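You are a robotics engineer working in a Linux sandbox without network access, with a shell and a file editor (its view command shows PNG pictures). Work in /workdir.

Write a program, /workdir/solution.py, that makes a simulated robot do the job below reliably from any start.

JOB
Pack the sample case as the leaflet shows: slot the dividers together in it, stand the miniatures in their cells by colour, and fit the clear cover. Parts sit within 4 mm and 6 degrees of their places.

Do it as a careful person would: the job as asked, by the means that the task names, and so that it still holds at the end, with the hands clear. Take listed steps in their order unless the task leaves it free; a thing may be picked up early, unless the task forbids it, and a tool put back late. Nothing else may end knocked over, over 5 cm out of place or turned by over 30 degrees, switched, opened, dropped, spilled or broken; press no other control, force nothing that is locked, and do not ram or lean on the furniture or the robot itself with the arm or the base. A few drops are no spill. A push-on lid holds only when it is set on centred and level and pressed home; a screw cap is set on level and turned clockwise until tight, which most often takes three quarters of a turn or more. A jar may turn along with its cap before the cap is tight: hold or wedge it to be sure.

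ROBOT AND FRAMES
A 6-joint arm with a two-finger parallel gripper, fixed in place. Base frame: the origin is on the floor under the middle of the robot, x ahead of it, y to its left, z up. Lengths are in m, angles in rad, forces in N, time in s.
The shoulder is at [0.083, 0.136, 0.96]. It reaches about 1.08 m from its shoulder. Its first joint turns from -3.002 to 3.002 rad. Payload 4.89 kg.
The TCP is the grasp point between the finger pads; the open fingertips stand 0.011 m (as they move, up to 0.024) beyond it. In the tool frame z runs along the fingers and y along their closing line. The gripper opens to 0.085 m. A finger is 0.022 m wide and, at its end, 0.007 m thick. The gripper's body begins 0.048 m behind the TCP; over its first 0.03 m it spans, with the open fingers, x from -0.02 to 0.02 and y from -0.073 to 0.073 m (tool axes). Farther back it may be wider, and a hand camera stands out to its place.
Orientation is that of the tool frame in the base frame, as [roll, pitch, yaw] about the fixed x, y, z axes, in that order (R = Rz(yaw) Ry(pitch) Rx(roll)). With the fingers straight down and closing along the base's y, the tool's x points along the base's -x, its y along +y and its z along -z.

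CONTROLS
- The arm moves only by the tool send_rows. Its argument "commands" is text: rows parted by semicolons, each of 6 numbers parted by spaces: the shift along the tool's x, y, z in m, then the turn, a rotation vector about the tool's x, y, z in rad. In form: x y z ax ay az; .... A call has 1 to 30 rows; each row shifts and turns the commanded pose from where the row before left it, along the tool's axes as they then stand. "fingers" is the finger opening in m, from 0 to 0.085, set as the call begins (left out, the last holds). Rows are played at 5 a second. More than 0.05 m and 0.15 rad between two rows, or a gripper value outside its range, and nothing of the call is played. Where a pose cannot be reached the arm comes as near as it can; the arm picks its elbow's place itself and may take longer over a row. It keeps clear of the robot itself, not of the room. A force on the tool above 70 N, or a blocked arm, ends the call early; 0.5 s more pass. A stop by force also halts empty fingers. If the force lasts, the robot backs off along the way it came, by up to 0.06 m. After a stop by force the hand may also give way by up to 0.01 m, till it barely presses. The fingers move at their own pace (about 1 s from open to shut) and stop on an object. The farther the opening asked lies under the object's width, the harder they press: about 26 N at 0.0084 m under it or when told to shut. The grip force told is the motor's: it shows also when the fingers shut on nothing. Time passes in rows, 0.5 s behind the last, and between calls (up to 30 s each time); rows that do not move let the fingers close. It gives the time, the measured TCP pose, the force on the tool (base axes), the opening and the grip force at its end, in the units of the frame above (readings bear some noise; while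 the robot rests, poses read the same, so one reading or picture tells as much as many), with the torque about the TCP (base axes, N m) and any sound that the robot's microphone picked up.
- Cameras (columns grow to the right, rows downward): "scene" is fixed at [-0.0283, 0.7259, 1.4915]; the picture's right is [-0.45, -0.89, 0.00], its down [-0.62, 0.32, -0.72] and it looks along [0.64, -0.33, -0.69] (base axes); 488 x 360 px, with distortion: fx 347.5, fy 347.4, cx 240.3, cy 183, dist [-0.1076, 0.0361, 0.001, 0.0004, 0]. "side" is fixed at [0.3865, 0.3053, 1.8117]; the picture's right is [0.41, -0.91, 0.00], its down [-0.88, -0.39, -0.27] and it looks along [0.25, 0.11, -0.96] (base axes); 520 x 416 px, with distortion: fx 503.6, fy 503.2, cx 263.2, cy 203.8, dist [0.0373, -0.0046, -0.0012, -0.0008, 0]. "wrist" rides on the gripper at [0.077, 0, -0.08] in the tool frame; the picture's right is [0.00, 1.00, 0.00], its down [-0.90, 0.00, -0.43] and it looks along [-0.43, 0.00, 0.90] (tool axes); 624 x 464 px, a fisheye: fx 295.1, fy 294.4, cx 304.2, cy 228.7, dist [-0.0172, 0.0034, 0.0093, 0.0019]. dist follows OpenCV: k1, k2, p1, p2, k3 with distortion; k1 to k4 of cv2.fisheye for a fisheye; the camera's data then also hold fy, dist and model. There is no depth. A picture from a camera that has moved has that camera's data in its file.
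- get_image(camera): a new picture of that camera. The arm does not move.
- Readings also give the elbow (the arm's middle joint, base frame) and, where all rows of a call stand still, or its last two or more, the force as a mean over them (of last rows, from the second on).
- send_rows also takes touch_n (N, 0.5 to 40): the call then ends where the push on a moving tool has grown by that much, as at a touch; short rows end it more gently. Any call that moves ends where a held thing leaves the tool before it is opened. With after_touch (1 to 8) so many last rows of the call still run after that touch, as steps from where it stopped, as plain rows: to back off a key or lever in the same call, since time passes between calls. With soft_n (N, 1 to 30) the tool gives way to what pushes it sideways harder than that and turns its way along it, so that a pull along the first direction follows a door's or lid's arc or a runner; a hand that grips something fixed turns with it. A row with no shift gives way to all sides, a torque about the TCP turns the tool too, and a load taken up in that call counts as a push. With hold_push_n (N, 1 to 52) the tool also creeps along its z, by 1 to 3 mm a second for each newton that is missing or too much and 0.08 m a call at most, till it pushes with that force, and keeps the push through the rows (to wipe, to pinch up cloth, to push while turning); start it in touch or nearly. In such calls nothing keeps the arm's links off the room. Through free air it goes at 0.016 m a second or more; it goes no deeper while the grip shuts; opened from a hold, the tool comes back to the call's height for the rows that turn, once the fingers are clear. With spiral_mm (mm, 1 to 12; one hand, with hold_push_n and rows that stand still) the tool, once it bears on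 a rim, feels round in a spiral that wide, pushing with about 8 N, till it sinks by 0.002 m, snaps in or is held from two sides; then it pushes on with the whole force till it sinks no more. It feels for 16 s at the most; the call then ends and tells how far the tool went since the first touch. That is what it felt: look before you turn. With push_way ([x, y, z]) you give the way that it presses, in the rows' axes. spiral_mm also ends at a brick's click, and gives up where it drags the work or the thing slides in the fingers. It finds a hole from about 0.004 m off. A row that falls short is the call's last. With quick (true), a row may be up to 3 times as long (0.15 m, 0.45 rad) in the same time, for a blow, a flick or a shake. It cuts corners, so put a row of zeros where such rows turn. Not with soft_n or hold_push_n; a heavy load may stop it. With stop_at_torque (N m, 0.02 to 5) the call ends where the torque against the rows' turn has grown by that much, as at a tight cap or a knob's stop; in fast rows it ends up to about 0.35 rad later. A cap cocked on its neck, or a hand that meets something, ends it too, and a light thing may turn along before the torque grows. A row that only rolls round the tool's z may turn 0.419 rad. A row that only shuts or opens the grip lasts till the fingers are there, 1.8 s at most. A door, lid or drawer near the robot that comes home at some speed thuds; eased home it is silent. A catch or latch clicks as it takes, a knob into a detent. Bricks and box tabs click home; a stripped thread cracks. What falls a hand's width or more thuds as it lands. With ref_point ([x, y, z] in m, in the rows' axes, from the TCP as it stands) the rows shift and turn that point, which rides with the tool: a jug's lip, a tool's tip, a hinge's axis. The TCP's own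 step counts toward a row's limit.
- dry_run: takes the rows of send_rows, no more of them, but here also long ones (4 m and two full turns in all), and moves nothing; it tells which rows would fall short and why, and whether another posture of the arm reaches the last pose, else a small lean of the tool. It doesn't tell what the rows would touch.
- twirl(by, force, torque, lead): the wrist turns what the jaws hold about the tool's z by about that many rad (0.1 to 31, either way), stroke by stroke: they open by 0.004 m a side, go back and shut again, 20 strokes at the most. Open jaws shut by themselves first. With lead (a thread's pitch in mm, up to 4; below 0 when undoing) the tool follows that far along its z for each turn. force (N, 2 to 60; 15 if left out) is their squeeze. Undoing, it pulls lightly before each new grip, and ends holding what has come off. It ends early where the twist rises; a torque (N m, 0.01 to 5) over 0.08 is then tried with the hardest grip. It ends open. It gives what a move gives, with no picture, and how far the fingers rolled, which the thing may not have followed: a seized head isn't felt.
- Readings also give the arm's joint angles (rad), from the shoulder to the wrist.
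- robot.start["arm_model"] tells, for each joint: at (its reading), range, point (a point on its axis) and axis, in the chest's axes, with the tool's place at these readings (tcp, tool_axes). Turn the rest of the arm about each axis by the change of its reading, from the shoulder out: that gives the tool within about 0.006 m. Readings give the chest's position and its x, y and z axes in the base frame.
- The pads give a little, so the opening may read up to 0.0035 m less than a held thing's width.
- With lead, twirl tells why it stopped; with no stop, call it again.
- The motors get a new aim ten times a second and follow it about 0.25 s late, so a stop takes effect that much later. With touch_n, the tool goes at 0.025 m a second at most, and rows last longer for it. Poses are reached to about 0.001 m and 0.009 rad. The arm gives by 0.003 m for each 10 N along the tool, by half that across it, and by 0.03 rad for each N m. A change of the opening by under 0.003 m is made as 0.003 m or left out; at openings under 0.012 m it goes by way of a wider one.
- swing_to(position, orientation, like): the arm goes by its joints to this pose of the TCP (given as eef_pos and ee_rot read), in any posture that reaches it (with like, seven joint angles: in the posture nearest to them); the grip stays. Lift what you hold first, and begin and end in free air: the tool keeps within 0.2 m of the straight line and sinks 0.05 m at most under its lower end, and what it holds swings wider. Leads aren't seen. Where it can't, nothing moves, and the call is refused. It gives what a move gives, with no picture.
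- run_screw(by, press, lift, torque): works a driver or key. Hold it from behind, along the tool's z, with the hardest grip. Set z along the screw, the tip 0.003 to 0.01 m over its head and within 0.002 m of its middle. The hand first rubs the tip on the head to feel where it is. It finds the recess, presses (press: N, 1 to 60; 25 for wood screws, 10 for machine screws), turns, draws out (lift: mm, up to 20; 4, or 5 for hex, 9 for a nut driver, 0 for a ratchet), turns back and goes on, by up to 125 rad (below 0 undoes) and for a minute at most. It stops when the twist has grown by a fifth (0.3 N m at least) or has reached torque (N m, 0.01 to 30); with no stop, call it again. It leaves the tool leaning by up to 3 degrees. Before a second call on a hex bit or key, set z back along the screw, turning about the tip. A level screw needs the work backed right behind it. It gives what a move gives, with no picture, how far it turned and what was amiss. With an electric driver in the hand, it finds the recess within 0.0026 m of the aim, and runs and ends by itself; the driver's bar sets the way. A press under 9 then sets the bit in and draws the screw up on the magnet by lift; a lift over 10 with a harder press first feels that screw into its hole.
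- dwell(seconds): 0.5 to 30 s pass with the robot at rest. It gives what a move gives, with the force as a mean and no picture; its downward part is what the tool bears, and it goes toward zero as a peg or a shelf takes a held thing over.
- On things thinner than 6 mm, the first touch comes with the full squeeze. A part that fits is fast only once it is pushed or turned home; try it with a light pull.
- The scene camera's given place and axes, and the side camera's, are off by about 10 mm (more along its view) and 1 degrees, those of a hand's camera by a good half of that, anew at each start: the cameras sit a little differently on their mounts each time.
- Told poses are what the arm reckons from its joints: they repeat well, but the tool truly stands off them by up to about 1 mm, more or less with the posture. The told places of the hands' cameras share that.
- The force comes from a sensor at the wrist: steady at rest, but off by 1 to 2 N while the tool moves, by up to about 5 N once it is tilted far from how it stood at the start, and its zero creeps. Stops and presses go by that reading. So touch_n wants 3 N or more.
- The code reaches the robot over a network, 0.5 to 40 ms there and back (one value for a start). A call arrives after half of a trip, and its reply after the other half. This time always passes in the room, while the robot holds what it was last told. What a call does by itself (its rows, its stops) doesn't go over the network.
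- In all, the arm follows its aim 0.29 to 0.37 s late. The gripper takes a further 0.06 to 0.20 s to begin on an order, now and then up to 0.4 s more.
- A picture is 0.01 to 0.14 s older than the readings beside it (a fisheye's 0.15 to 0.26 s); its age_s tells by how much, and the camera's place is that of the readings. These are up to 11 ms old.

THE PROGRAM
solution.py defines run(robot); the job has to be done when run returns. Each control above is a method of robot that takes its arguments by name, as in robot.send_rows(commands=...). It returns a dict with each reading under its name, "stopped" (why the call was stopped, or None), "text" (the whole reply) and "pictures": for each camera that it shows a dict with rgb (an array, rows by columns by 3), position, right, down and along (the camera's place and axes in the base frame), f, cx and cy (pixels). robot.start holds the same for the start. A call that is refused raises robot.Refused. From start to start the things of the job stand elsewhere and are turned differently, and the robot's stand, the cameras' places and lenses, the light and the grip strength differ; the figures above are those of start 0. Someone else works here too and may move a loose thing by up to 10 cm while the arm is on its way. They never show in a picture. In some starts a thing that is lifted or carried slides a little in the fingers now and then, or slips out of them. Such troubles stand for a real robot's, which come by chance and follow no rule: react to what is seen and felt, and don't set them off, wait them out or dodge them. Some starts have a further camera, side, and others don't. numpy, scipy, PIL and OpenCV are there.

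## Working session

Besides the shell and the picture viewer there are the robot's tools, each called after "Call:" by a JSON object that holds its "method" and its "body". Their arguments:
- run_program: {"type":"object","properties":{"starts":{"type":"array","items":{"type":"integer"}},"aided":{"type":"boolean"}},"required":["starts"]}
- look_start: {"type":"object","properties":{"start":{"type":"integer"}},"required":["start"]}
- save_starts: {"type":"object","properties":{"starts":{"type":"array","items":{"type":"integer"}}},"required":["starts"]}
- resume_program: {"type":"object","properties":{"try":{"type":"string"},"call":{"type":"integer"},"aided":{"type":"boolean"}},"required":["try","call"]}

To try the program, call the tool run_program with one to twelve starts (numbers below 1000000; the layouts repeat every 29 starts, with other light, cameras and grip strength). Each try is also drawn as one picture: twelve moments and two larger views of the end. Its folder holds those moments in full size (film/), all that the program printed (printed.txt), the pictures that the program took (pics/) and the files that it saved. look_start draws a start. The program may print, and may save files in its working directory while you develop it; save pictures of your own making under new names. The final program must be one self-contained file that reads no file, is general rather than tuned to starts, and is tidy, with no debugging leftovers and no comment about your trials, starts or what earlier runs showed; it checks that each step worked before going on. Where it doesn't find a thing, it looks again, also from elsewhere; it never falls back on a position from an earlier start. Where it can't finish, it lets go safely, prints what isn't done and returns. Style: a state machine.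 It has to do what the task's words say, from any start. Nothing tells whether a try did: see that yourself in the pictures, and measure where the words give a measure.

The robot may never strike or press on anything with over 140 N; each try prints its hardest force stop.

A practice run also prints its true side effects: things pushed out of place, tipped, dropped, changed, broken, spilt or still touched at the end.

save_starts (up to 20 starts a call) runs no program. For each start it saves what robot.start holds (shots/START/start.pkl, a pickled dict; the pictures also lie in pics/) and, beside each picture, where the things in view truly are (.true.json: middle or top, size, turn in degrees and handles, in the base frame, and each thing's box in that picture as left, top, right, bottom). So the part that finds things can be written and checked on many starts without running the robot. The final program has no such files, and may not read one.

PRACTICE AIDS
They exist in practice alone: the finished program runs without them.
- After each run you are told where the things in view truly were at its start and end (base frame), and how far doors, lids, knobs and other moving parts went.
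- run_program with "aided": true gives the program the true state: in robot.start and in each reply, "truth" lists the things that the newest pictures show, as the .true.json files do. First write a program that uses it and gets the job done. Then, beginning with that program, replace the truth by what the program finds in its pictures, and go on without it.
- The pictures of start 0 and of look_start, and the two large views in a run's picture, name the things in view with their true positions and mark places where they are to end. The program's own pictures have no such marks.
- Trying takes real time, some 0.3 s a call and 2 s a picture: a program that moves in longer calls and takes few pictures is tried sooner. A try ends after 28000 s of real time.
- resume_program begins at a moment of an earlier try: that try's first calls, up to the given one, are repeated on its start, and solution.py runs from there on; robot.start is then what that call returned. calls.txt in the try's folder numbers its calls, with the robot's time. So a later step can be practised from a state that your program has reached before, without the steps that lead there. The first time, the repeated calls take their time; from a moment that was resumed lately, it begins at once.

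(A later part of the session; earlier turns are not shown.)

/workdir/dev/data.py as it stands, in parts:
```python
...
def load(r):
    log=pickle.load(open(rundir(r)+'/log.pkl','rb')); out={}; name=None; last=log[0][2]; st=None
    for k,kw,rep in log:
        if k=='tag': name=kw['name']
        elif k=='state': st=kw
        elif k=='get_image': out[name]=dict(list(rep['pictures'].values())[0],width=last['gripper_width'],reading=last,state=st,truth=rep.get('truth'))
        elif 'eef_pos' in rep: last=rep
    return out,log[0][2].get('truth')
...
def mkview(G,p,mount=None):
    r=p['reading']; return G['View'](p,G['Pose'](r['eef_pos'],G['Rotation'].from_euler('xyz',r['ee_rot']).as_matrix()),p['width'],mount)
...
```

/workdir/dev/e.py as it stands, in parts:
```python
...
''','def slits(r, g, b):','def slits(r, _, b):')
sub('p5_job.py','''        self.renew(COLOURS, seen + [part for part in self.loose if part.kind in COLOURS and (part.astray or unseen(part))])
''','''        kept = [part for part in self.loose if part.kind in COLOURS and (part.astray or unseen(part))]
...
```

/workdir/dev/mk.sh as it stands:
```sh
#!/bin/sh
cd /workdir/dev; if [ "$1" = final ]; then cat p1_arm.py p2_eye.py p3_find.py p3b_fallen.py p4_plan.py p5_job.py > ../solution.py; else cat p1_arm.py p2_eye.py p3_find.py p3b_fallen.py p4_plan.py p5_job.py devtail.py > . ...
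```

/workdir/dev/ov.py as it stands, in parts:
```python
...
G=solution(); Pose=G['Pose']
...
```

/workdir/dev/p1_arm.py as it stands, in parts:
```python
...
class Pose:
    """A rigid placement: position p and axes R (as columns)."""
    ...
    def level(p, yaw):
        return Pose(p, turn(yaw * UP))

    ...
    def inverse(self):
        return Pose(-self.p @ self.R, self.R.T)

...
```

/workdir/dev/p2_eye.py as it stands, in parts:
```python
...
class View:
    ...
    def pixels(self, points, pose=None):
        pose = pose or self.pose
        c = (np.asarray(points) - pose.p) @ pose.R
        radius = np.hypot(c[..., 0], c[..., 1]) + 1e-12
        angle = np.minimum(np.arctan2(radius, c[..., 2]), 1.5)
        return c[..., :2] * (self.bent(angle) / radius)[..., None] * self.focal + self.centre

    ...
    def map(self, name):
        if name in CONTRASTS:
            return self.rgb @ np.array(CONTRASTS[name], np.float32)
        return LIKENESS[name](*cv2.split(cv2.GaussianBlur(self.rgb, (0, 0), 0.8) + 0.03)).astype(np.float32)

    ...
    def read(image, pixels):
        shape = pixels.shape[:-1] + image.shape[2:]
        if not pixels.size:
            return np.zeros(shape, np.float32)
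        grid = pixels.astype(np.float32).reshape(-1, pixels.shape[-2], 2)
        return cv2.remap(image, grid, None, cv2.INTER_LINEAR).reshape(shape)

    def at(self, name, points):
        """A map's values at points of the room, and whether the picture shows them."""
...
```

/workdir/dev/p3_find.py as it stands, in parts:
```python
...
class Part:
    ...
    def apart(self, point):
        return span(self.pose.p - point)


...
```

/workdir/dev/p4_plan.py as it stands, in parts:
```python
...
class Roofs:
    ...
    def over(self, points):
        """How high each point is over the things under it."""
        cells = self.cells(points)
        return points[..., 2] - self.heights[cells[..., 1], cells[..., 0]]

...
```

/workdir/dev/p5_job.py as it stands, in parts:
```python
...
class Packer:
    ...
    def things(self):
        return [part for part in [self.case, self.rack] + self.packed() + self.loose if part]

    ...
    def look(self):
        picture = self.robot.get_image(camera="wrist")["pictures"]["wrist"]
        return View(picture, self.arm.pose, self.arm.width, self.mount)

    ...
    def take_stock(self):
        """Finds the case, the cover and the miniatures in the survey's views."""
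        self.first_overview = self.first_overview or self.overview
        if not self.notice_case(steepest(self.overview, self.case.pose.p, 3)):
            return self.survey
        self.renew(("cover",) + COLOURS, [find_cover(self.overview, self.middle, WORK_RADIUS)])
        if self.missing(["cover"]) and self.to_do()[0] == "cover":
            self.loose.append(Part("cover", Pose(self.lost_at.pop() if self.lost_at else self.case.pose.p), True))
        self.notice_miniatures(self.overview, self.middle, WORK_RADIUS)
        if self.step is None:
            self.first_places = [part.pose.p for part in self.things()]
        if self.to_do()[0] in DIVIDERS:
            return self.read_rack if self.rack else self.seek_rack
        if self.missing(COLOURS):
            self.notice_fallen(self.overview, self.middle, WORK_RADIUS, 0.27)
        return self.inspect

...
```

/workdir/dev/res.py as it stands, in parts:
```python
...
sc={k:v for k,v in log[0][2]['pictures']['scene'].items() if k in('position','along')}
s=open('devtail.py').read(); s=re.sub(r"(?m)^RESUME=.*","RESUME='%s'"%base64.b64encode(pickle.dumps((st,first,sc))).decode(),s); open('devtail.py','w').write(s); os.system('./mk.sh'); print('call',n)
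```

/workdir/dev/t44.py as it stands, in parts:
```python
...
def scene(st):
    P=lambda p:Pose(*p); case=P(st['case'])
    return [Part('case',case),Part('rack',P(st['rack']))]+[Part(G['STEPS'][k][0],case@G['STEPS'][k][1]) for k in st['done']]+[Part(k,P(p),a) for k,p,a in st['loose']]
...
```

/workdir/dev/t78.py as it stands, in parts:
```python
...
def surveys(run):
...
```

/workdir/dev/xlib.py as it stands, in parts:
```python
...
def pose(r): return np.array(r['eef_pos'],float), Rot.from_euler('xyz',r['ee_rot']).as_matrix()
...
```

View /workdir/runs/041_start114/film.png

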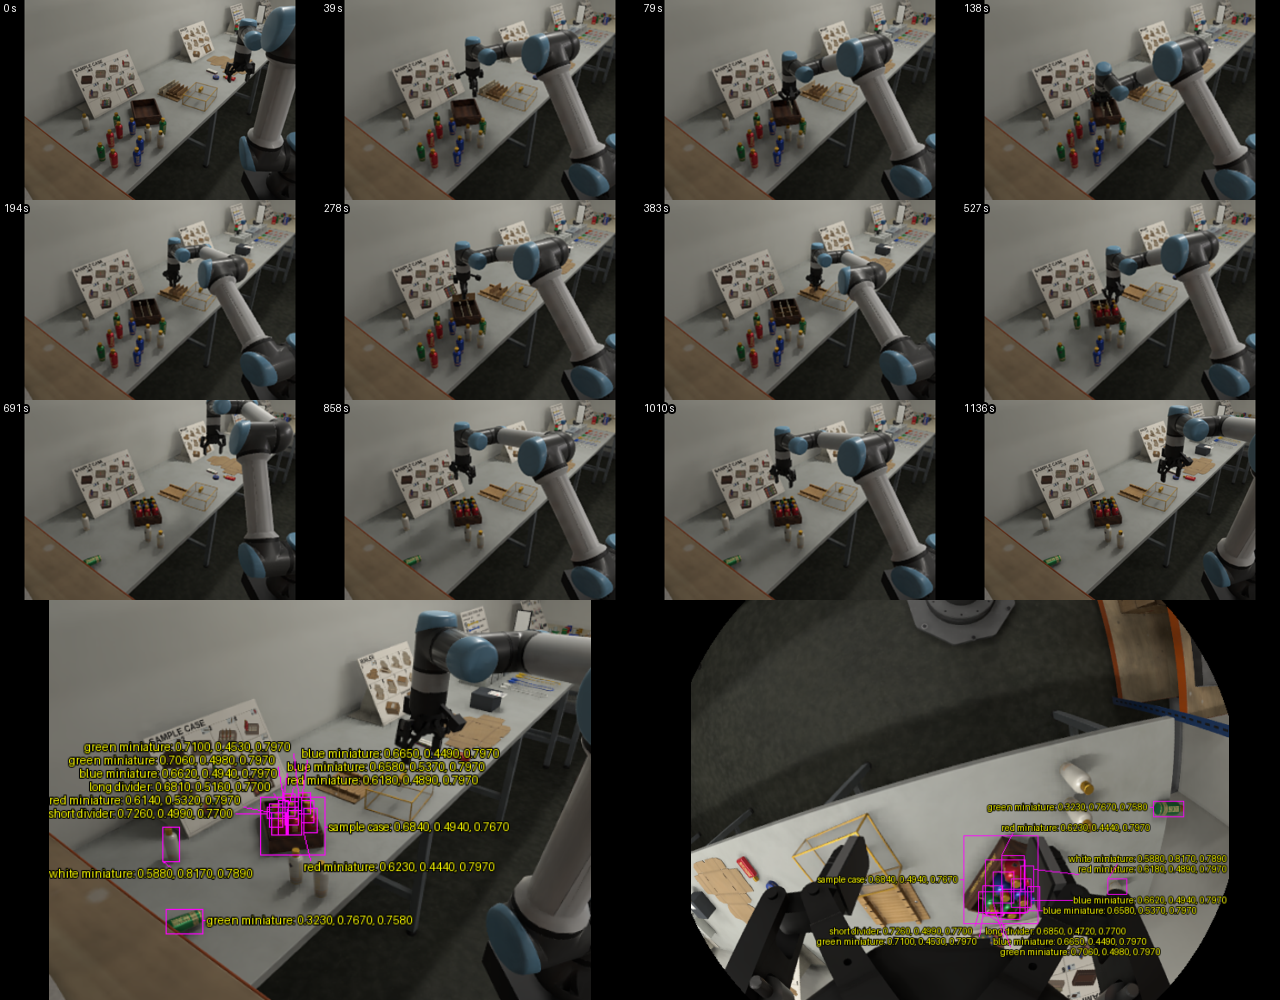

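```bash
cd /workdir/tmp; cat > ev3.py <<'E'
import cv2,numpy as np,sys
d=sys.argv[1]; ns=list(map(int,sys.argv[2:])); ims=[]
for n in ns:
    im=cv2.imread('/workdir/runs/%s/pics/%03d_wrist.png'%(d,n))[0:400,40:573]
    im=cv2.resize(im,(480,360),interpolation=cv2.INTER_AREA); cv2.putText(im,'#%d'%n,(4,18),0,.6,(0,255,255),2); ims.append(im)
while len(ims)%3: ims.append(ims[0]*0)
cv2.imwrite('a.png',np.vstack([np.hstack(ims[k:k+3]) for k in range(0,len(ims),3)]))
E
python3 ev3.py 041_start114 402 418 420 422 441 443 445 447 15
```

```text
(no output)
```

View /workdir/tmp/a.png

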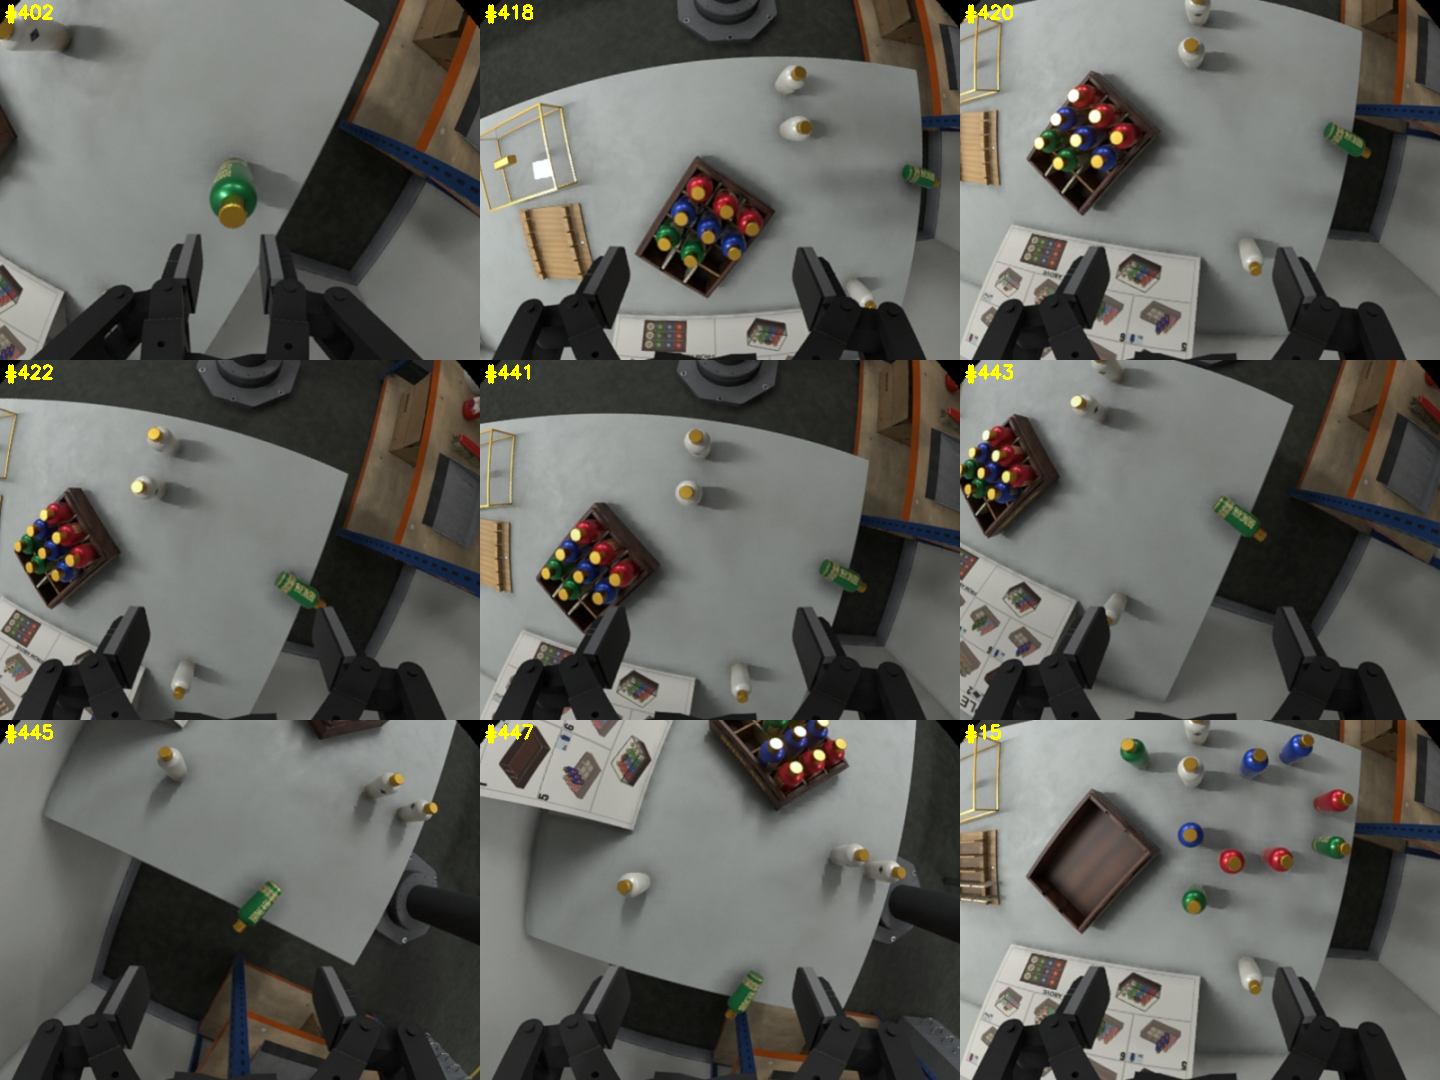

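```bash
cd /workdir/dev; cat > rp.py <<'E'
# rebuild views from the saved pictures of a final-build run
from ov import *
import json
UP,MM=G['UP'],G['MM']
def pic(d,n):
    j=json.load(open('/workdir/runs/%s/pics/%03d_wrist.json'%(d,n))); j['rgb']=cv2.imread('/workdir/runs/%s/pics/%03d_wrist.png'%(d,n))[...,::-1]
    U,_,V=np.linalg.svd(np.column_stack([j['right'],j['down'],j['along']])); j['hand']=Pose(j['position'],U@V)@G['camera_on_hand']().inverse(); return j
def views(d,ns,mount=None,w=.085): return [G['View'](p,p['hand'],w,mount) for p in (pic(d,n) for n in ns)]
def nums(d): return [int(f[-14:-11]) for f in sorted(glob.glob('/workdir/runs/%s/pics/*_wrist.json'%d))]
def setup(d):
    ns=nums(d); ov=views(d,ns[1:8]); cal=views(d,ns[8:13]); j=json.load(open('/workdir/runs/%s/pics/000_scene.json'%d))
    e,a=np.array(j['position']),np.array(j['along']); mid=e+a*(.74-e[2])/a[2]
    g=G['guess_cases'](ov,mid,.6)[0]; fr=(1,1,.002,0,0,1)
    f=G['fit'](cal,g,G['LOOKS']['case'],fr,(24,14,8,4,2),mount=G['camera_on_hand']()); f=G['fit'](cal+ov,f.pose,G['LOOKS']['case'],fr,(8,4,2,2),mount=f.mount)
    mid[2]=f.pose.p[2]; return f.mount,f.pose,mid,ov
E
cat > t83.py <<'E'
from rp import *
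d='041_start114'; mount,case,mid,first=setup(d); print(case.p,mid)
roofs=G['Roofs']([G['Part']('case',case)],mid[2])
for ns in ([409,411,413,416,418,420,422],[430,433,435,437,439,441,443,445,447,449,451,453,455,458],[466,468,470,473,475,477,479]):
    V=views(d,ns,mount); caps=G['find_caps'](V,mid,.6); tc=np.array([.323,.767,.758])
    cap=min(caps,key=lambda c:np.linalg.norm(c-tc)); print(len(caps),'nearest',cap*1e3,'first',G['gold_at'](first,cap),'over',roofs.over(cap))
    p,s=G['find_fallen_miniature'](G['steepest'](V,cap,4),cap,roofs,G['COLOURS']); print('  ',p.kind,s,p.middle*1e3,p.pose.R[:,2])
    true=np.array([.323,.767,.758])+.04*G['unit'](np.array([-.48,.87,0]))
    for v in G['steepest'](V,true,4): print('     ',v.read(v.rgb,v.pixels(true[None,None])),v.at('gold',true+G['box'](8,8,8)[None]))
E
python3 t83.py
```

```text
[0.68 0.49 0.74] [0.78 0.39 0.74]
13 nearest [586.8  814.72 827.34] first [ True] over 0.08699998567210931
   white 0.490472490182114 [587.29 814.87 791.5 ] [-0.   -0.05  1.  ]
      [[[0.59 0.5  0.23]]] (array([[0.  , 0.93, 1.  , 1.  , 0.  , 0.24, 0.34, 0.91]], dtype=float32), array([[1., 1., 1., 1., 1., 1., 1., 1.]], dtype=float32))
      [[[0.22 0.4  0.22]]] (array([[0.  , 0.11, 0.  , 0.99, 0.  , 0.  , 0.  , 0.23]], dtype=float32), array([[1., 1., 1., 1., 1., 1., 1., 1.]], dtype=float32))
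      [[[0.61 0.42 0.11]]] (array([[0.96, 0.8 , 1.  , 0.63, 0.  , 0.85, 0.82, 0.07]], dtype=float32), array([[0., 0., 0., 0., 0., 0., 0., 0.]], dtype=float32))
      [[[0.17 0.43 0.24]]] (array([[0.  , 0.  , 0.  , 0.47, 0.  , 0.  , 0.  , 0.05]], dtype=float32), array([[0., 0., 0., 0., 0., 0., 0., 0.]], dtype=float32))
13 nearest [586.8  817.72 827.34] first [ True] over 0.08699998567210931
   white 0.5465962100270235 [587.52 815.17 790.27] [0.01 0.05 1.  ]
      [[[0.84 0.62 0.19]]] (array([[1., 1., 1., 1., 1., 1., 1., 1.]], dtype=float32), array([[1., 1., 1., 1., 1., 1., 1., 1.]], dtype=float32))
      [[[0.69 0.51 0.15]]] (array([[1.  , 1.  , 1.  , 1.  , 0.72, 1.  , 1.  , 0.98]], dtype=float32), array([[1., 1., 1., 1., 1., 1., 1., 1.]], dtype=float32))
      [[[0.51 0.46 0.21]]] (array([[0.  , 1.  , 1.  , 1.  , 0.  , 0.15, 0.42, 0.93]], dtype=float32), array([[1., 1., 1., 1., 1., 1., 1., 1.]], dtype=float32))
      [[[0.3  0.42 0.22]]] (array([[0.  , 0.12, 0.4 , 1.  , 0.  , 0.  , 0.  , 0.6 ]], dtype=float32), array([[1., 1., 1., 1., 1., 1., 1., 1.]], dtype=float32))
13 nearest [586.8  814.72 827.34] first [ True] over 0.08699998567210931
   white 0.48243018962004375 [587.27 814.46 790.67] [-0.04 -0.02  1.  ]
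      [[[0.64 0.48 0.16]]] (array([[0.61, 1.  , 1.  , 1.  , 0.  , 0.91, 0.93, 0.99]], dtype=float32), array([[1., 1., 1., 1., 1., 1., 1., 1.]], dtype=float32))
      [[[0.64 0.43 0.1 ]]] (array([[1.  , 1.  , 0.98, 0.99, 0.19, 0.97, 1.  , 0.99]], dtype=float32), array([[1., 1., 1., 1., 1., 1., 1., 1.]], dtype=float32))
      [[[0.28 0.41 0.22]]] (array([[0.  , 0.27, 0.34, 1.  , 0.  , 0.  , 0.  , 0.46]], dtype=float32), array([[1., 1., 1., 1., 1., 1., 1., 1.]], dtype=float32))
      [[[0.16 0.4  0.22]]] (array([[0.  , 0.  , 0.  , 0.72, 0.  , 0.  , 0.  , 0.06]], dtype=float32), array([[1., 1., 1., 1., 1., 1., 1., 1.]], dtype=float32))
```

```bash
cd /workdir/dev; cat > t84.py <<'E'
import pickle,glob,json,numpy as np
np.set_printoptions(suppress=True,precision=2,linewidth=200)
S=np.array([.06,0]); rows={}
for d in sorted(glob.glob('/workdir/shots/*')):
    s=int(d.split('/')[-1])
    j=json.load(open(glob.glob(d+'/pics/*scene.json')[0])); e,a=np.array(j['position']),np.array(j['along']); mid=(e+a*(.74-e[2])/a[2])[:2]
    T={}
    for f in glob.glob(d+'/pics/*.true.json'):
        t=json.load(open(f)); t=t if isinstance(t,list) else t.get('things',t)
        for o in t: T[(o['name'],*np.round(o.get('centre',o.get('top',[0,0])),3)[:2])]=o
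    P=np.array([k[1:] for k in T if any(w in k[0] for w in('miniature','divider','sample case','cover'))])
    u=np.array([.7071,-.7071]); v=np.array([.7071,.7071])
    b=np.degrees(np.arctan2(*(P-S).T[::-1])-np.arctan2(*(mid-S)[::-1]))
    print(s,len(P),'mid',mid,'r %.2f'%np.linalg.norm(mid-S),'far %.2f'%np.linalg.norm(P-mid,axis=1).max(),'along table',np.array([((P-mid)@u).min(),((P-mid)@u).max()]),'depth',np.array([((P-mid)@v).min(),((P-mid)@v).max()]),'bearing %.0f..%.0f'%(b.min(),b.max()))
E
python3 t84.py | sort -n; grep -n "WORK_RADIUS\|self.middle" ../solution.py
```

```text
0 16 mid [0.67 0.37] r 0.71 far 0.46 along table [-0.46  0.24] depth [-0.11  0.18] bearing -15..37
1 16 mid [0.64 0.5 ] r 0.77 far 0.40 along table [-0.39  0.25] depth [-0.22  0.15] bearing -18..31
2 16 mid [0.58 0.48] r 0.71 far 0.38 along table [-0.36  0.33] depth [-0.2   0.14] bearing -25..32
3 16 mid [0.68 0.32] r 0.70 far 0.50 along table [-0.49  0.2 ] depth [-0.09  0.2 ] bearing -11..40
4 16 mid [0.53 0.5 ] r 0.68 far 0.40 along table [-0.29  0.38] depth [-0.16  0.16] bearing -29..27
5 16 mid [0.56 0.52] r 0.72 far 0.42 along table [-0.4   0.28] depth [-0.22  0.1 ] bearing -22..33
6 16 mid [0.58 0.52] r 0.74 far 0.37 along table [-0.35  0.36] depth [-0.23  0.16] bearing -27..27
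7 16 mid [0.52 0.61] r 0.76 far 0.44 along table [-0.3   0.41] depth [-0.14  0.16] bearing -29..25
8 16 mid [0.6  0.51] r 0.74 far 0.45 along table [-0.27  0.44] depth [-0.25  0.08] bearing -32..27
9 16 mid [0.67 0.34] r 0.70 far 0.42 along table [-0.4   0.27] depth [-0.22  0.14] bearing -20..37
10 16 mid [0.62 0.46] r 0.73 far 0.49 along table [-0.48  0.24] depth [-0.22  0.09] bearing -18..38
11 16 mid [0.67 0.5 ] r 0.79 far 0.41 along table [-0.4   0.33] depth [-0.23  0.09] bearing -23..31
12 16 mid [0.59 0.47] r 0.71 far 0.43 along table [-0.42  0.27] depth [-0.26  0.17] bearing -22..37
13 16 mid [0.62 0.52] r 0.76 far 0.39 along table [-0.32  0.38] depth [-0.17  0.14] bearing -26..28
14 16 mid [0.58 0.44] r 0.68 far 0.44 along table [-0.41  0.31] depth [-0.21  0.13] bearing -25..40
15 16 mid [0.56 0.62] r 0.80 far 0.41 along table [-0.33  0.4 ] depth [-0.17  0.18] bearing -27..26
16 16 mid [0.66 0.51] r 0.79 far 0.47 along table [-0.47  0.25] depth [-0.21  0.2 ] bearing -17..33
17 16 mid [0.6  0.58] r 0.79 far 0.43 along table [-0.41  0.29] depth [-0.19  0.15] bearing -20..32
18 16 mid [0.61 0.5 ] r 0.74 far 0.41 along table [-0.38  0.27] depth [-0.19  0.16] bearing -20..33
19 16 mid [0.51 0.43] r 0.62 far 0.45 along table [-0.44  0.29] depth [-0.16  0.16] bearing -24..40
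20 16 mid [0.56 0.56] r 0.75 far 0.39 along table [-0.37  0.35] depth [-0.12  0.2 ] bearing -25..26
21 16 mid [0.59 0.45] r 0.69 far 0.42 along table [-0.33  0.4 ] depth [-0.18  0.13] bearing -28..32
22 16 mid [0.57 0.44] r 0.68 far 0.46 along table [-0.45  0.25] depth [-0.18  0.17] bearing -21..39
23 16 mid [0.58 0.42] r 0.67 far 0.46 along table [-0.44  0.29] depth [-0.15  0.23] bearing -21..41
24 16 mid [0.58 0.56] r 0.76 far 0.39 along table [-0.35  0.34] depth [-0.2   0.26] bearing -24..31
25 16 mid [0.63 0.32] r 0.65 far 0.44 along table [-0.43  0.29] depth [-0.15  0.15] bearing -19..41
26 16 mid [0.63 0.48] r 0.75 far 0.48 along table [-0.48  0.24] depth [-0.2   0.12] bearing -17..35
27 16 mid [0.67 0.4 ] r 0.73 far 0.45 along table [-0.45  0.26] depth [-0.14  0.24] bearing -17..37
28 16 mid [0.58 0.65] r 0.83 far 0.41 along table [-0.32  0.4 ] depth [-0.27  0.11] bearing -29..26
29 16 mid [0.65 0.34] r 0.68 far 0.47 along table [-0.47  0.24] depth [-0.08  0.21] bearing -14..38
30 16 mid [0.58 0.54] r 0.76 far 0.34 along table [-0.32  0.32] depth [-0.21  0.16] bearing -23..26
31 16 mid [0.63 0.46] r 0.74 far 0.44 along table [-0.41  0.28] depth [-0.23  0.12] bearing -21..36
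32 16 mid [0.69 0.43] r 0.77 far 0.43 along table [-0.43  0.26] depth [-0.18  0.12] bearing -18..34
33 16 mid [0.56 0.53] r 0.73 far 0.39 along table [-0.29  0.38] depth [-0.21  0.12] bearing -29..27
34 16 mid [0.56 0.54] r 0.73 far 0.41 along table [-0.39  0.29] depth [-0.22  0.09] bearing -22..33
35 16 mid [0.63 0.42] r 0.71 far 0.47 along table [-0.47  0.25] depth [-0.19  0.2 ] bearing -18..36
36 16 mid [0.61 0.55] r 0.77 far 0.42 along table [-0.4   0.31] depth [-0.16  0.14] bearing -21..32
37 16 mid [0.63 0.48] r 0.75 far 0.40 along table [-0.32  0.39] depth [-0.25  0.07] bearing -28..31
38 16 mid [0.58 0.44] r 0.69 far 0.41 along table [-0.28  0.4 ] depth [-0.23  0.12] bearing -30..27
39 16 mid [0.53 0.53] r 0.71 far 0.38 along table [-0.37  0.35] depth [-0.2   0.11] bearing -27..30
1233:WORK_RADIUS = 0.6
1249:        self.middle = eye + along * (TABLE_HEIGHT - eye[2]) / along[2]
1282:        return self.middle[2]
1442:        outward = bearing(self.middle - SHOULDER)
1558:        outward, radius = bearing(self.middle - SHOULDER), span(self.middle - SHOULDER)
1573:        for guess in guess_cases(self.overview, self.middle, WORK_RADIUS)[:2]:
1582:                self.mount, self.middle[2] = found.mount, found.pose.p[2]
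1593:        self.renew(("cover",) + COLOURS, [find_cover(self.overview, self.middle, WORK_RADIUS)])
1596:        self.notice_miniatures(self.overview, self.middle, WORK_RADIUS)
1602:            self.notice_fallen(self.overview, self.middle, WORK_RADIUS, 0.27)
1607:        for guess in guess_racks(self.overview, self.middle, WORK_RADIUS, self.case.pose):
```

```bash
cd /workdir/dev; cat > t85.py <<'E'
import pickle,glob,json,numpy as np
np.set_printoptions(suppress=True,precision=2,linewidth=200)
S=np.array([.06,0]); L={}
for d in sorted(glob.glob('/workdir/shots/*')):
    s=int(d.split('/')[-1])%29
    for f in glob.glob(d+'/pics/*.true.json'):
        t=json.load(open(f)); t=t if isinstance(t,list) else t.get('things',t)
        for o in t:
            if any(w in o['name'] for w in('miniature','divider','sample case','cover')): L.setdefault(s,set()).add(tuple(np.round(o['centre'],2)[:2]))
seen={}
for d in glob.glob('/workdir/runs/*_start*'):
    s=int(d.split('start')[-1]); f=glob.glob(d+'/pics/000_scene.json')
    if f and s not in seen:
        j=json.load(open(f[0])); e,a=np.array(j['position']),np.array(j['along']); seen[s]=(e+a*(.74-e[2])/a[2])[:2]
rows=[]
for s,mid in seen.items():
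    P=np.array(list(L[s%29])); c=(P.min(0)+P.max(0))/2
    rows.append((s,np.linalg.norm(P-mid,axis=1).max(),np.linalg.norm(P-c,axis=1).max(),np.linalg.norm(mid-S),np.linalg.norm(c-S),np.degrees(np.arctan2(*(mid-S)[::-1])-np.arctan2(*(c-S)[::-1]))))
R=np.array(rows); print(len(R)); print('pct  far(aim) far(centre) r(aim) r(centre) bearing diff'); print(np.percentile(R[:,1:],[0,5,50,95,100],axis=0)); print(R[np.argsort(-R[:,1])[:6]])
E
python3 t85.py
cat > t86.py <<'E'
from t78 import *
data=pickle.load(open('/workdir/tmp/surveys.pkl','rb'))
for run,n,pics_,st,want,mid in data:
    if n: continue
    views=[mkview(G,p,Pose(*st['mount'])) for p in pics_]; mid=np.array([*mid[:2],st['table']])
    cover=G['find_cover'](views,mid,.6); found=[f for f in G['find_miniatures'](views,mid,0.8) if not any(f.apart(p)<.012 for k,p in want) and f.apart(cover.pose.p)>.07]
    if want and found: print(run[-9:],[(f.kind,np.round(f.pose.p[:2],2),round(f.apart(mid),2)) for f in found])
E
python3 t86.py; cd ../tmp; python3 ev3.py 041_start114 84 91 110 132 134 142 148 178 180
```

```text
122
pct  far(aim) far(centre) r(aim) r(centre) bearing diff
[[  0.34   0.36   0.6    0.65 -14.24]
 [  0.37   0.37   0.65   0.66 -10.14]
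 [  0.42   0.38   0.73   0.73  -3.32]
 [  0.49   0.41   0.8    0.82   4.93]
 [  0.55   0.42   0.89   0.83   7.89]]
[[114.     0.55   0.39   0.82   0.78 -14.24]
 [  3.     0.5    0.36   0.7    0.76 -13.1 ]
 [ 78.     0.5    0.38   0.89   0.82  -6.73]
 [118.     0.49   0.39   0.79   0.73 -10.54]
 [ 51.     0.49   0.38   0.74   0.7  -11.23]
 [108.     0.49   0.4    0.75   0.7    7.89]]
1_start75 [('white', array([0.96, 0.09]), 0.74)]
1_start81 [('white', array([ 0.95, -0.07]), 0.64)]
2_start82 [('white', array([ 0.97, -0.01]), 0.62)]
2_start83 [('white', array([ 0.97, -0.14]), 0.55)]
2_start86 [('white', array([0.96, 0.03]), 0.76)]
2_start87 [('white', array([ 1.04, -0.06]), 0.68)]
9_start94 [('white', array([0.99, 0.06]), 0.74)]
9_start96 [('white', array([ 0.97, -0.12]), 0.56)]
9_start99 [('white', array([ 0.89, -0.04]), 0.74)]
```

View /workdir/tmp/a.png

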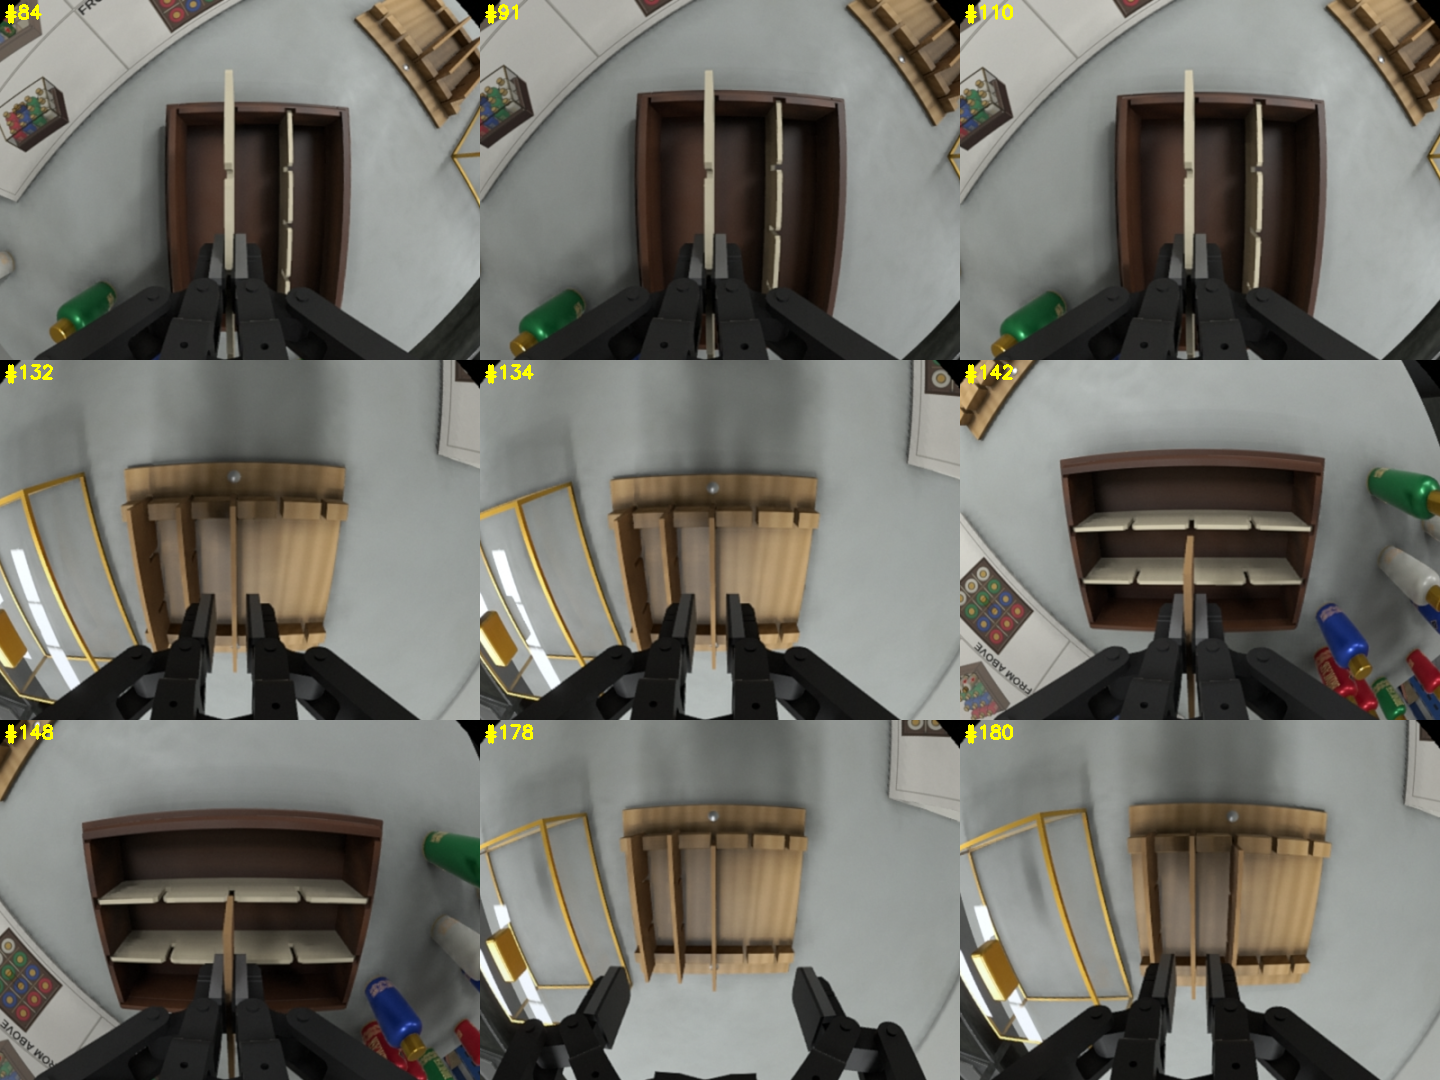

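```bash
cd /workdir/dev; cat > t87.py <<'E'
import pickle,glob,json,numpy as np
np.set_printoptions(suppress=True,precision=2,linewidth=200)
S=np.array([.06,0]); u=np.array([.7071,-.7071]); out={}
for run in sorted(glob.glob('/workdir/runs/03[129]_start*')+glob.glob('/workdir/runs/02[01]_start*')):
    try: log=pickle.load(open(run+'/log.pkl','rb'))
    except Exception: continue
    st=next((kw for k,kw,r in log if k=='state' and kw['name']=='choose' and kw.get('loose') and kw.get('rack')),None)
    if not st: continue
    case=st['case'][0][:2]; L=[(k,p[0][:2]) for k,p,a in st['loose'] if k not in('long','short')]
    T=np.array([case]+[p for k,p in L]); real=np.array([p for p in T if p[1]>0.0 or p[0]<.85]+[st['rack'][0][:2]]); c=(real.min(0)+real.max(0))/2
    for name,m in (('case',case),('half',(case+T.mean(0))/2),('mean',T.mean(0))):
        out.setdefault(name,[]).append((((real-m)@u).min(),((real-m)@u).max(),np.linalg.norm(real-m,axis=1).max(),np.linalg.norm(m-S)-np.linalg.norm(c-S),np.degrees(np.arctan2(*(m-S)[::-1])-np.arctan2(*(c-S)[::-1]))))
for k,v in out.items(): print(k,len(v),'left right far dr dbearing'); print(np.percentile(v,[0,50,100],axis=0))
E
python3 t87.py
```

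```text
case 51 left right far dr dbearing
[[ -0.5    0.22   0.41  -0.06 -10.3 ]
 [ -0.45   0.28   0.45   0.02  -7.1 ]
 [ -0.36   0.58   0.59   0.11   4.42]]
half 51 left right far dr dbearing
[[-0.38  0.33  0.36 -0.05 -1.27]
 [-0.34  0.39  0.4   0.01  2.18]
 [-0.27  0.66  0.66  0.06 10.84]]
mean 51 left right far dr dbearing
[[-0.28  0.44  0.45 -0.03  7.56]
 [-0.23  0.5   0.51  0.01 11.66]
 [-0.17  0.74  0.74  0.05 17.64]]
```

```bash
cd /workdir/dev; python3 - <<'E'
def sub(f,a,b):
    s=open(f).read(); assert s.count(a)==1,(f,a); open(f,'w').write(s.replace(a,b))
sub('p5_job.py','''            self.first_places = [part.pose.p for part in self.things()]
''','''            self.first_places = [part.pose.p for part in self.things()]
            self.middle = (self.case.pose.p + np.mean(self.first_places, axis=0)) * [0.5, 0.5, 0] + self.table * UP
''')
sub('p5_job.py','''"""Finds the case, the cover and the miniatures in the survey's views."""''','''"""Finds the case, the cover and the miniatures in the survey's views; later searches centre on them."""''')
E
cat > t88.py <<'E'
from rp import *
d='041_start114'; mount,case,mid,first=setup(d); Part=G['Part']
K=G['Packer'].__new__(G['Packer']); K.middle=mid; K.mount=mount; K.case=Part('case',min(G['turned_alike']('case',case),key=lambda p:p.R[:,0]@G['heading'](G['bearing'](case.p)+np.pi/2))); K.rack=None
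K.overview=first; K.first_overview=[]; K.loose=[]; K.done=set(); K.step=None; K.empty_grips=[]; K.lost_at=[]; K.tries=G['collections'].Counter()
print(K.take_stock().__name__,K.middle,len(K.loose))
K.done=set(range(13)); K.step=13
for ns in ([409,411,413,416,418,420,422],[430,433,435,437,439,441,443,445,447,449,451,453,455,458],[466,468,470,473,475,477,479]):
    K.overview=views(d,ns,mount); print(K.take_stock().__name__,[(p.kind,np.round(p.middle*1e3),p.astray) for p in K.loose])
    cap=min(G['find_caps'](K.overview,K.middle,.6),key=lambda c:np.linalg.norm(c-[.3,.8,.758])); print('   cap',cap,G['gold_at'](first,cap),G['find_fallen_miniature'](G['steepest'](K.overview,cap,4),cap,G['Roofs']([],mid[2]),G['COLOURS'])[1])
E
python3 t88.py
```

```text
seek_rack [0.6  0.51 0.74] 14
inspect [('cover', array([803., 140., 790.]), False), ('white', array([462., 496., 789.]), False), ('white', array([408., 441., 789.]), False), ('white', array([587., 814., 789.]), False), ('green', array([318., 775., 758.]), True)]
   cap [0.3  0.81 0.76] [False False] 0.4077224871680375
inspect [('cover', array([804., 140., 789.]), False), ('white', array([408., 441., 789.]), False), ('white', array([587., 816., 789.]), False), ('white', array([463., 496., 789.]), False), ('green', array([319., 772., 758.]), True)]
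   cap [0.31 0.8  0.77] [False False] 0.5164060973497953
inspect [('cover', array([803., 140., 790.]), False), ('white', array([588., 815., 789.]), False), ('white', array([408., 441., 789.]), False), ('white', array([462., 495., 789.]), False), ('green', array([319., 773., 758.]), True)]
   cap [0.3  0.8  0.77] [False False] 0.4220332667931332
```

```bash
cd /workdir/dev; cat > t89.py <<'E'
from rp import *
import base64,re
d='041_start114'; mount,case,mid,first=setup(d); Part=G['Part']; ns=nums(d)
calls=[l.split() for l in open('/workdir/runs/%s/calls.txt'%d)]; gi=[int(c[0]) for c in calls if c[-1]=='get_image']
k=gi[ns.index(409)-1]; print(*[' '.join(c) for c in calls[k-9:k]],sep='\n')
P=lambda p:(p.p,p.R); c=Pose.level([.684,.494,mid[2]],np.radians(6)); rack=Pose.level([.919,.283,mid[2]],np.radians(-45))
st=dict(mount=P(mount),case=P(c),rack=P(rack),done=set(range(13)),loose=[],table=mid[2],step=13)
first_places=[c.p,np.array([.803,.14,.74])]+[np.array([*p,.74]) for p in ((.44,.679),(.305,.658),(.501,.638),(.38,.54),(.304,.557),(.523,.572),(.352,.716),(.58,.651),(.506,.418),(.588,.817),(.462,.496),(.408,.441))]
scene=dict(position=np.array([.6,.51,1.74]),along=np.array([0,0,-1.]))
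s=open('devtail.py').read(); s=re.sub(r"RESUME='.*'","RESUME='%s'"%base64.b64encode(pickle.dumps((st,first_places,scene))).decode(),s)
open('/workdir/tmp/tail114.py','w').write(s+"\ngold_at=lambda views,spot: np.array([])\n")
E
python3 t89.py; cat p1_arm.py p2_eye.py p3_find.py p3b_fallen.py p4_plan.py p5_job.py ../tmp/tail114.py > ../solution.py
```

```text
354 631.0 s send_rows
355 631.0 s get_image
356 632.6 s send_rows
357 634.9 s send_rows
358 636.4 s send_rows
359 637.7 s send_rows
360 639.5 s send_rows
361 646.2 s send_rows
362 646.2 s get_image
```

Call:
{"method": "resume_program", "body": {"try": "041_start114", "call": 360}}

```text
start 114: the program ran to its end; ended at 932 s after 146 calls; force stops 0; side effects: none; picture: runs/042_start114/film.png
truly, at the start (base frame, m): sample case middle [0.682, 0.493, 0.767], turned -175.0 degrees; long divider middle [0.94, 0.304, 0.768], turned -45.0 degrees; long divider middle [0.962, 0.325, 0.768], turned -45.0 degrees; short divider middle [0.877, 0.24, 0.768], turned -45.0 degrees; short divider middle [0.898, 0.262, 0.768], turned -45.0 degrees; short divider middle [0.919, 0.283, 0.768], turned -45.0 degrees; red miniature middle [0.44, 0.679, 0.789], turned -64.0 degrees; red miniature middle [0.305, 0.658, 0.789], turned -139.0 degrees; red miniature middle [0.501, 0.638, 0.789], turned 60.0 degrees; blue miniature middle [0.38, 0.54, 0.789], turned -153.0 degrees; blue miniature middle [0.304, 0.557, 0.789], turned -85.0 degrees; blue miniature middle [0.523, 0.572, 0.789], turned -62.0 degrees; green miniature middle [0.352, 0.716, 0.789], turned 7.0 degrees; green miniature middle [0.58, 0.651, 0.789], turned -107.0 degrees; green miniature middle [0.506, 0.418, 0.789],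 turned -64.0 degrees; white miniature middle [0.588, 0.817, 0.789], turned 157.0 degrees
truly, at the end (base frame, m): sample case middle [0.684, 0.494, 0.767], turned -174.0 degrees; long divider middle [0.685, 0.473, 0.77], turned 6.0 degrees; long divider middle [0.681, 0.516, 0.77], turned 6.0 degrees; short divider middle [0.64, 0.49, 0.77], turned 95.0 degrees; short divider middle [0.683, 0.494, 0.77], turned 96.0 degrees; short divider middle [0.726, 0.499, 0.77], turned 95.0 degrees; red miniature middle [0.618, 0.489, 0.797], turned -88.0 degrees; red miniature middle [0.614, 0.532, 0.797], turned -173.0 degrees; red miniature middle [0.623, 0.444, 0.797], turned 26.0 degrees; blue miniature middle [0.662, 0.494, 0.797], turned -177.0 degrees; blue miniature middle [0.658, 0.537, 0.797], turned -115.0 degrees; blue miniature middle [0.665, 0.449, 0.797], turned -92.0 degrees; green miniature middle [0.701, 0.54, 0.797], turned -46.0 degrees; green miniature middle [0.706, 0.498, 0.797], turned -137.0 degrees; green miniature middle [0.71, 0.453, 0.797], turned -86.0 degrees; white miniature middle [0.744, 0.545, 0.797], turned 136.0 degrees
drops {}
The case is packed and covered.
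MB 271 calls 146 pics 34 real 187 repeats {'choose13': 4, 'take13': 2, 'approach17': 2, 'take17': 4, 'carry17': 2, 'recover17': 2, 'choose17': 4, 'size_up_cover17': 2, 'plan_rescue17': 2, 'set_aside17': 2}
```

```bash
cd /workdir/runs/042_start114; grep -n -E "STATE|thud|left|grasp|fallen|INJECT" notes.txt | cut -c1-170 | grep -v -E "STATE (approach|take|carry|stand_in|check_miniature|choose) 1[456]"
```

```text
1:STATE choose 13 None
2:STATE survey 13 None
17:STATE take_stock 13 None
23:    fallen green 0.42 cap [300. 804. 764.] mid [318. 774. 758.] tilt 87
24:STATE inspect 13 None
36:STATE choose 13 None
37:STATE size_up_miniature 13 green
46:    fallen green 0.64 cap [303. 801. 764.] mid [323. 768. 758.] tilt 87
47:STATE plan_rescue 13 green
48:    grasp lack 0.0 thick 34 tilt 40 phi 50 slant 0.26 extra 0 at [-1. -0. 51.]
49:STATE take 13 green
55:STATE set_aside 13 green
63:STATE choose 13 green
64:STATE approach 13 green
70:STATE take 13 green
75:STATE carry 13 green
80:STATE stand_in 13 green
87:STATE check_miniature 13 green
92:STATE choose 13 green
183:STATE approach 17 cover
189:STATE take 17 cover
194:STATE carry 17 cover
195:  #101 t841 16  [790.5 177.7 965.2] F [-0.6 -0.6 -0.5] w0.0 stopped in row 5: the held thing left the tool; the commanded pose is 
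196:STATE recover 17 cover
197:STATE choose 17 cover
198:STATE size_up_cover 17 cover
206:    fallen cover (array([811., 155., 744.]), 'tilt 3', np.True_)
207:STATE plan_rescue 17 cover
208:    grasp lack 0.0 thick 16 tilt 3 phi 0 slant 0.05 extra 0 at [ 0.  0. 75.]
209:STATE take 17 cover
214:STATE set_aside 17 cover
215:  #112 t865 20  [764.4 159.4 967.6] F [ 0.   0.  -0.2] w0.0 stopped in row 5: the held thing left the tool; the commanded pose is 
216:STATE recover 17 cover
217:STATE choose 17 cover
218:STATE size_up_cover 17 cover
226:    fallen cover (array([810., 152., 744.]), 'tilt 3', np.True_)
227:STATE plan_rescue 17 cover
228:    grasp lack 0.0 thick 16 tilt 3 phi 0 slant 0.05 extra 0 at [ 0.  0. 75.]
229:STATE take 17 cover
234:STATE set_aside 17 cover
242:STATE choose 17 cover
243:STATE approach 17 cover
249:STATE take 17 cover
254:STATE carry 17 cover
260:STATE fit_cover 17 cover
267:STATE press_cover 17 cover
273:STATE choose 17 cover
```

View /workdir/runs/042_start114/film.png

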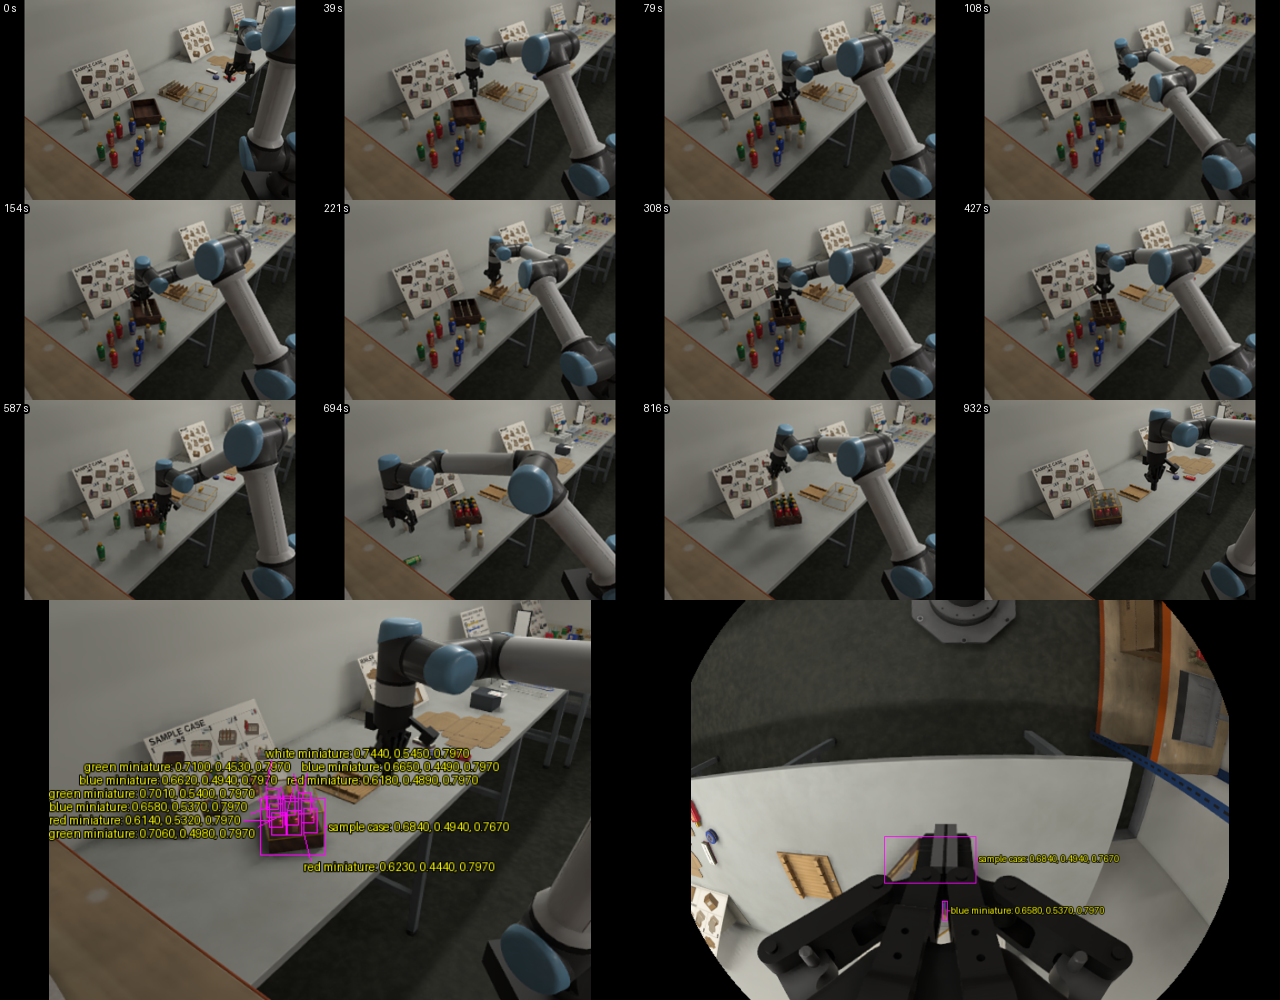

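```bash
cd /workdir/dev; ./mk.sh final; cd ../tmp; python3 - <<'E'
import cv2,numpy as np
L=[(119,435),(119,441),(119,445),(119,462),(119,475),(113,398),(113,404),(113,408)]; ims=[]
for s,n in L:
    im=cv2.imread('/workdir/runs/041_start%d/pics/%03d_wrist.png'%(s,n))[20:380,70:550]
    im=cv2.resize(im,(400,300),interpolation=cv2.INTER_AREA); cv2.putText(im,'%d #%d'%(s,n),(4,18),0,.6,(0,255,255),2); ims.append(im)
cv2.imwrite('a.png',np.vstack([np.hstack(ims[:4]),np.hstack(ims[4:])]))
E
```

```text
1960 ../solution.py
```

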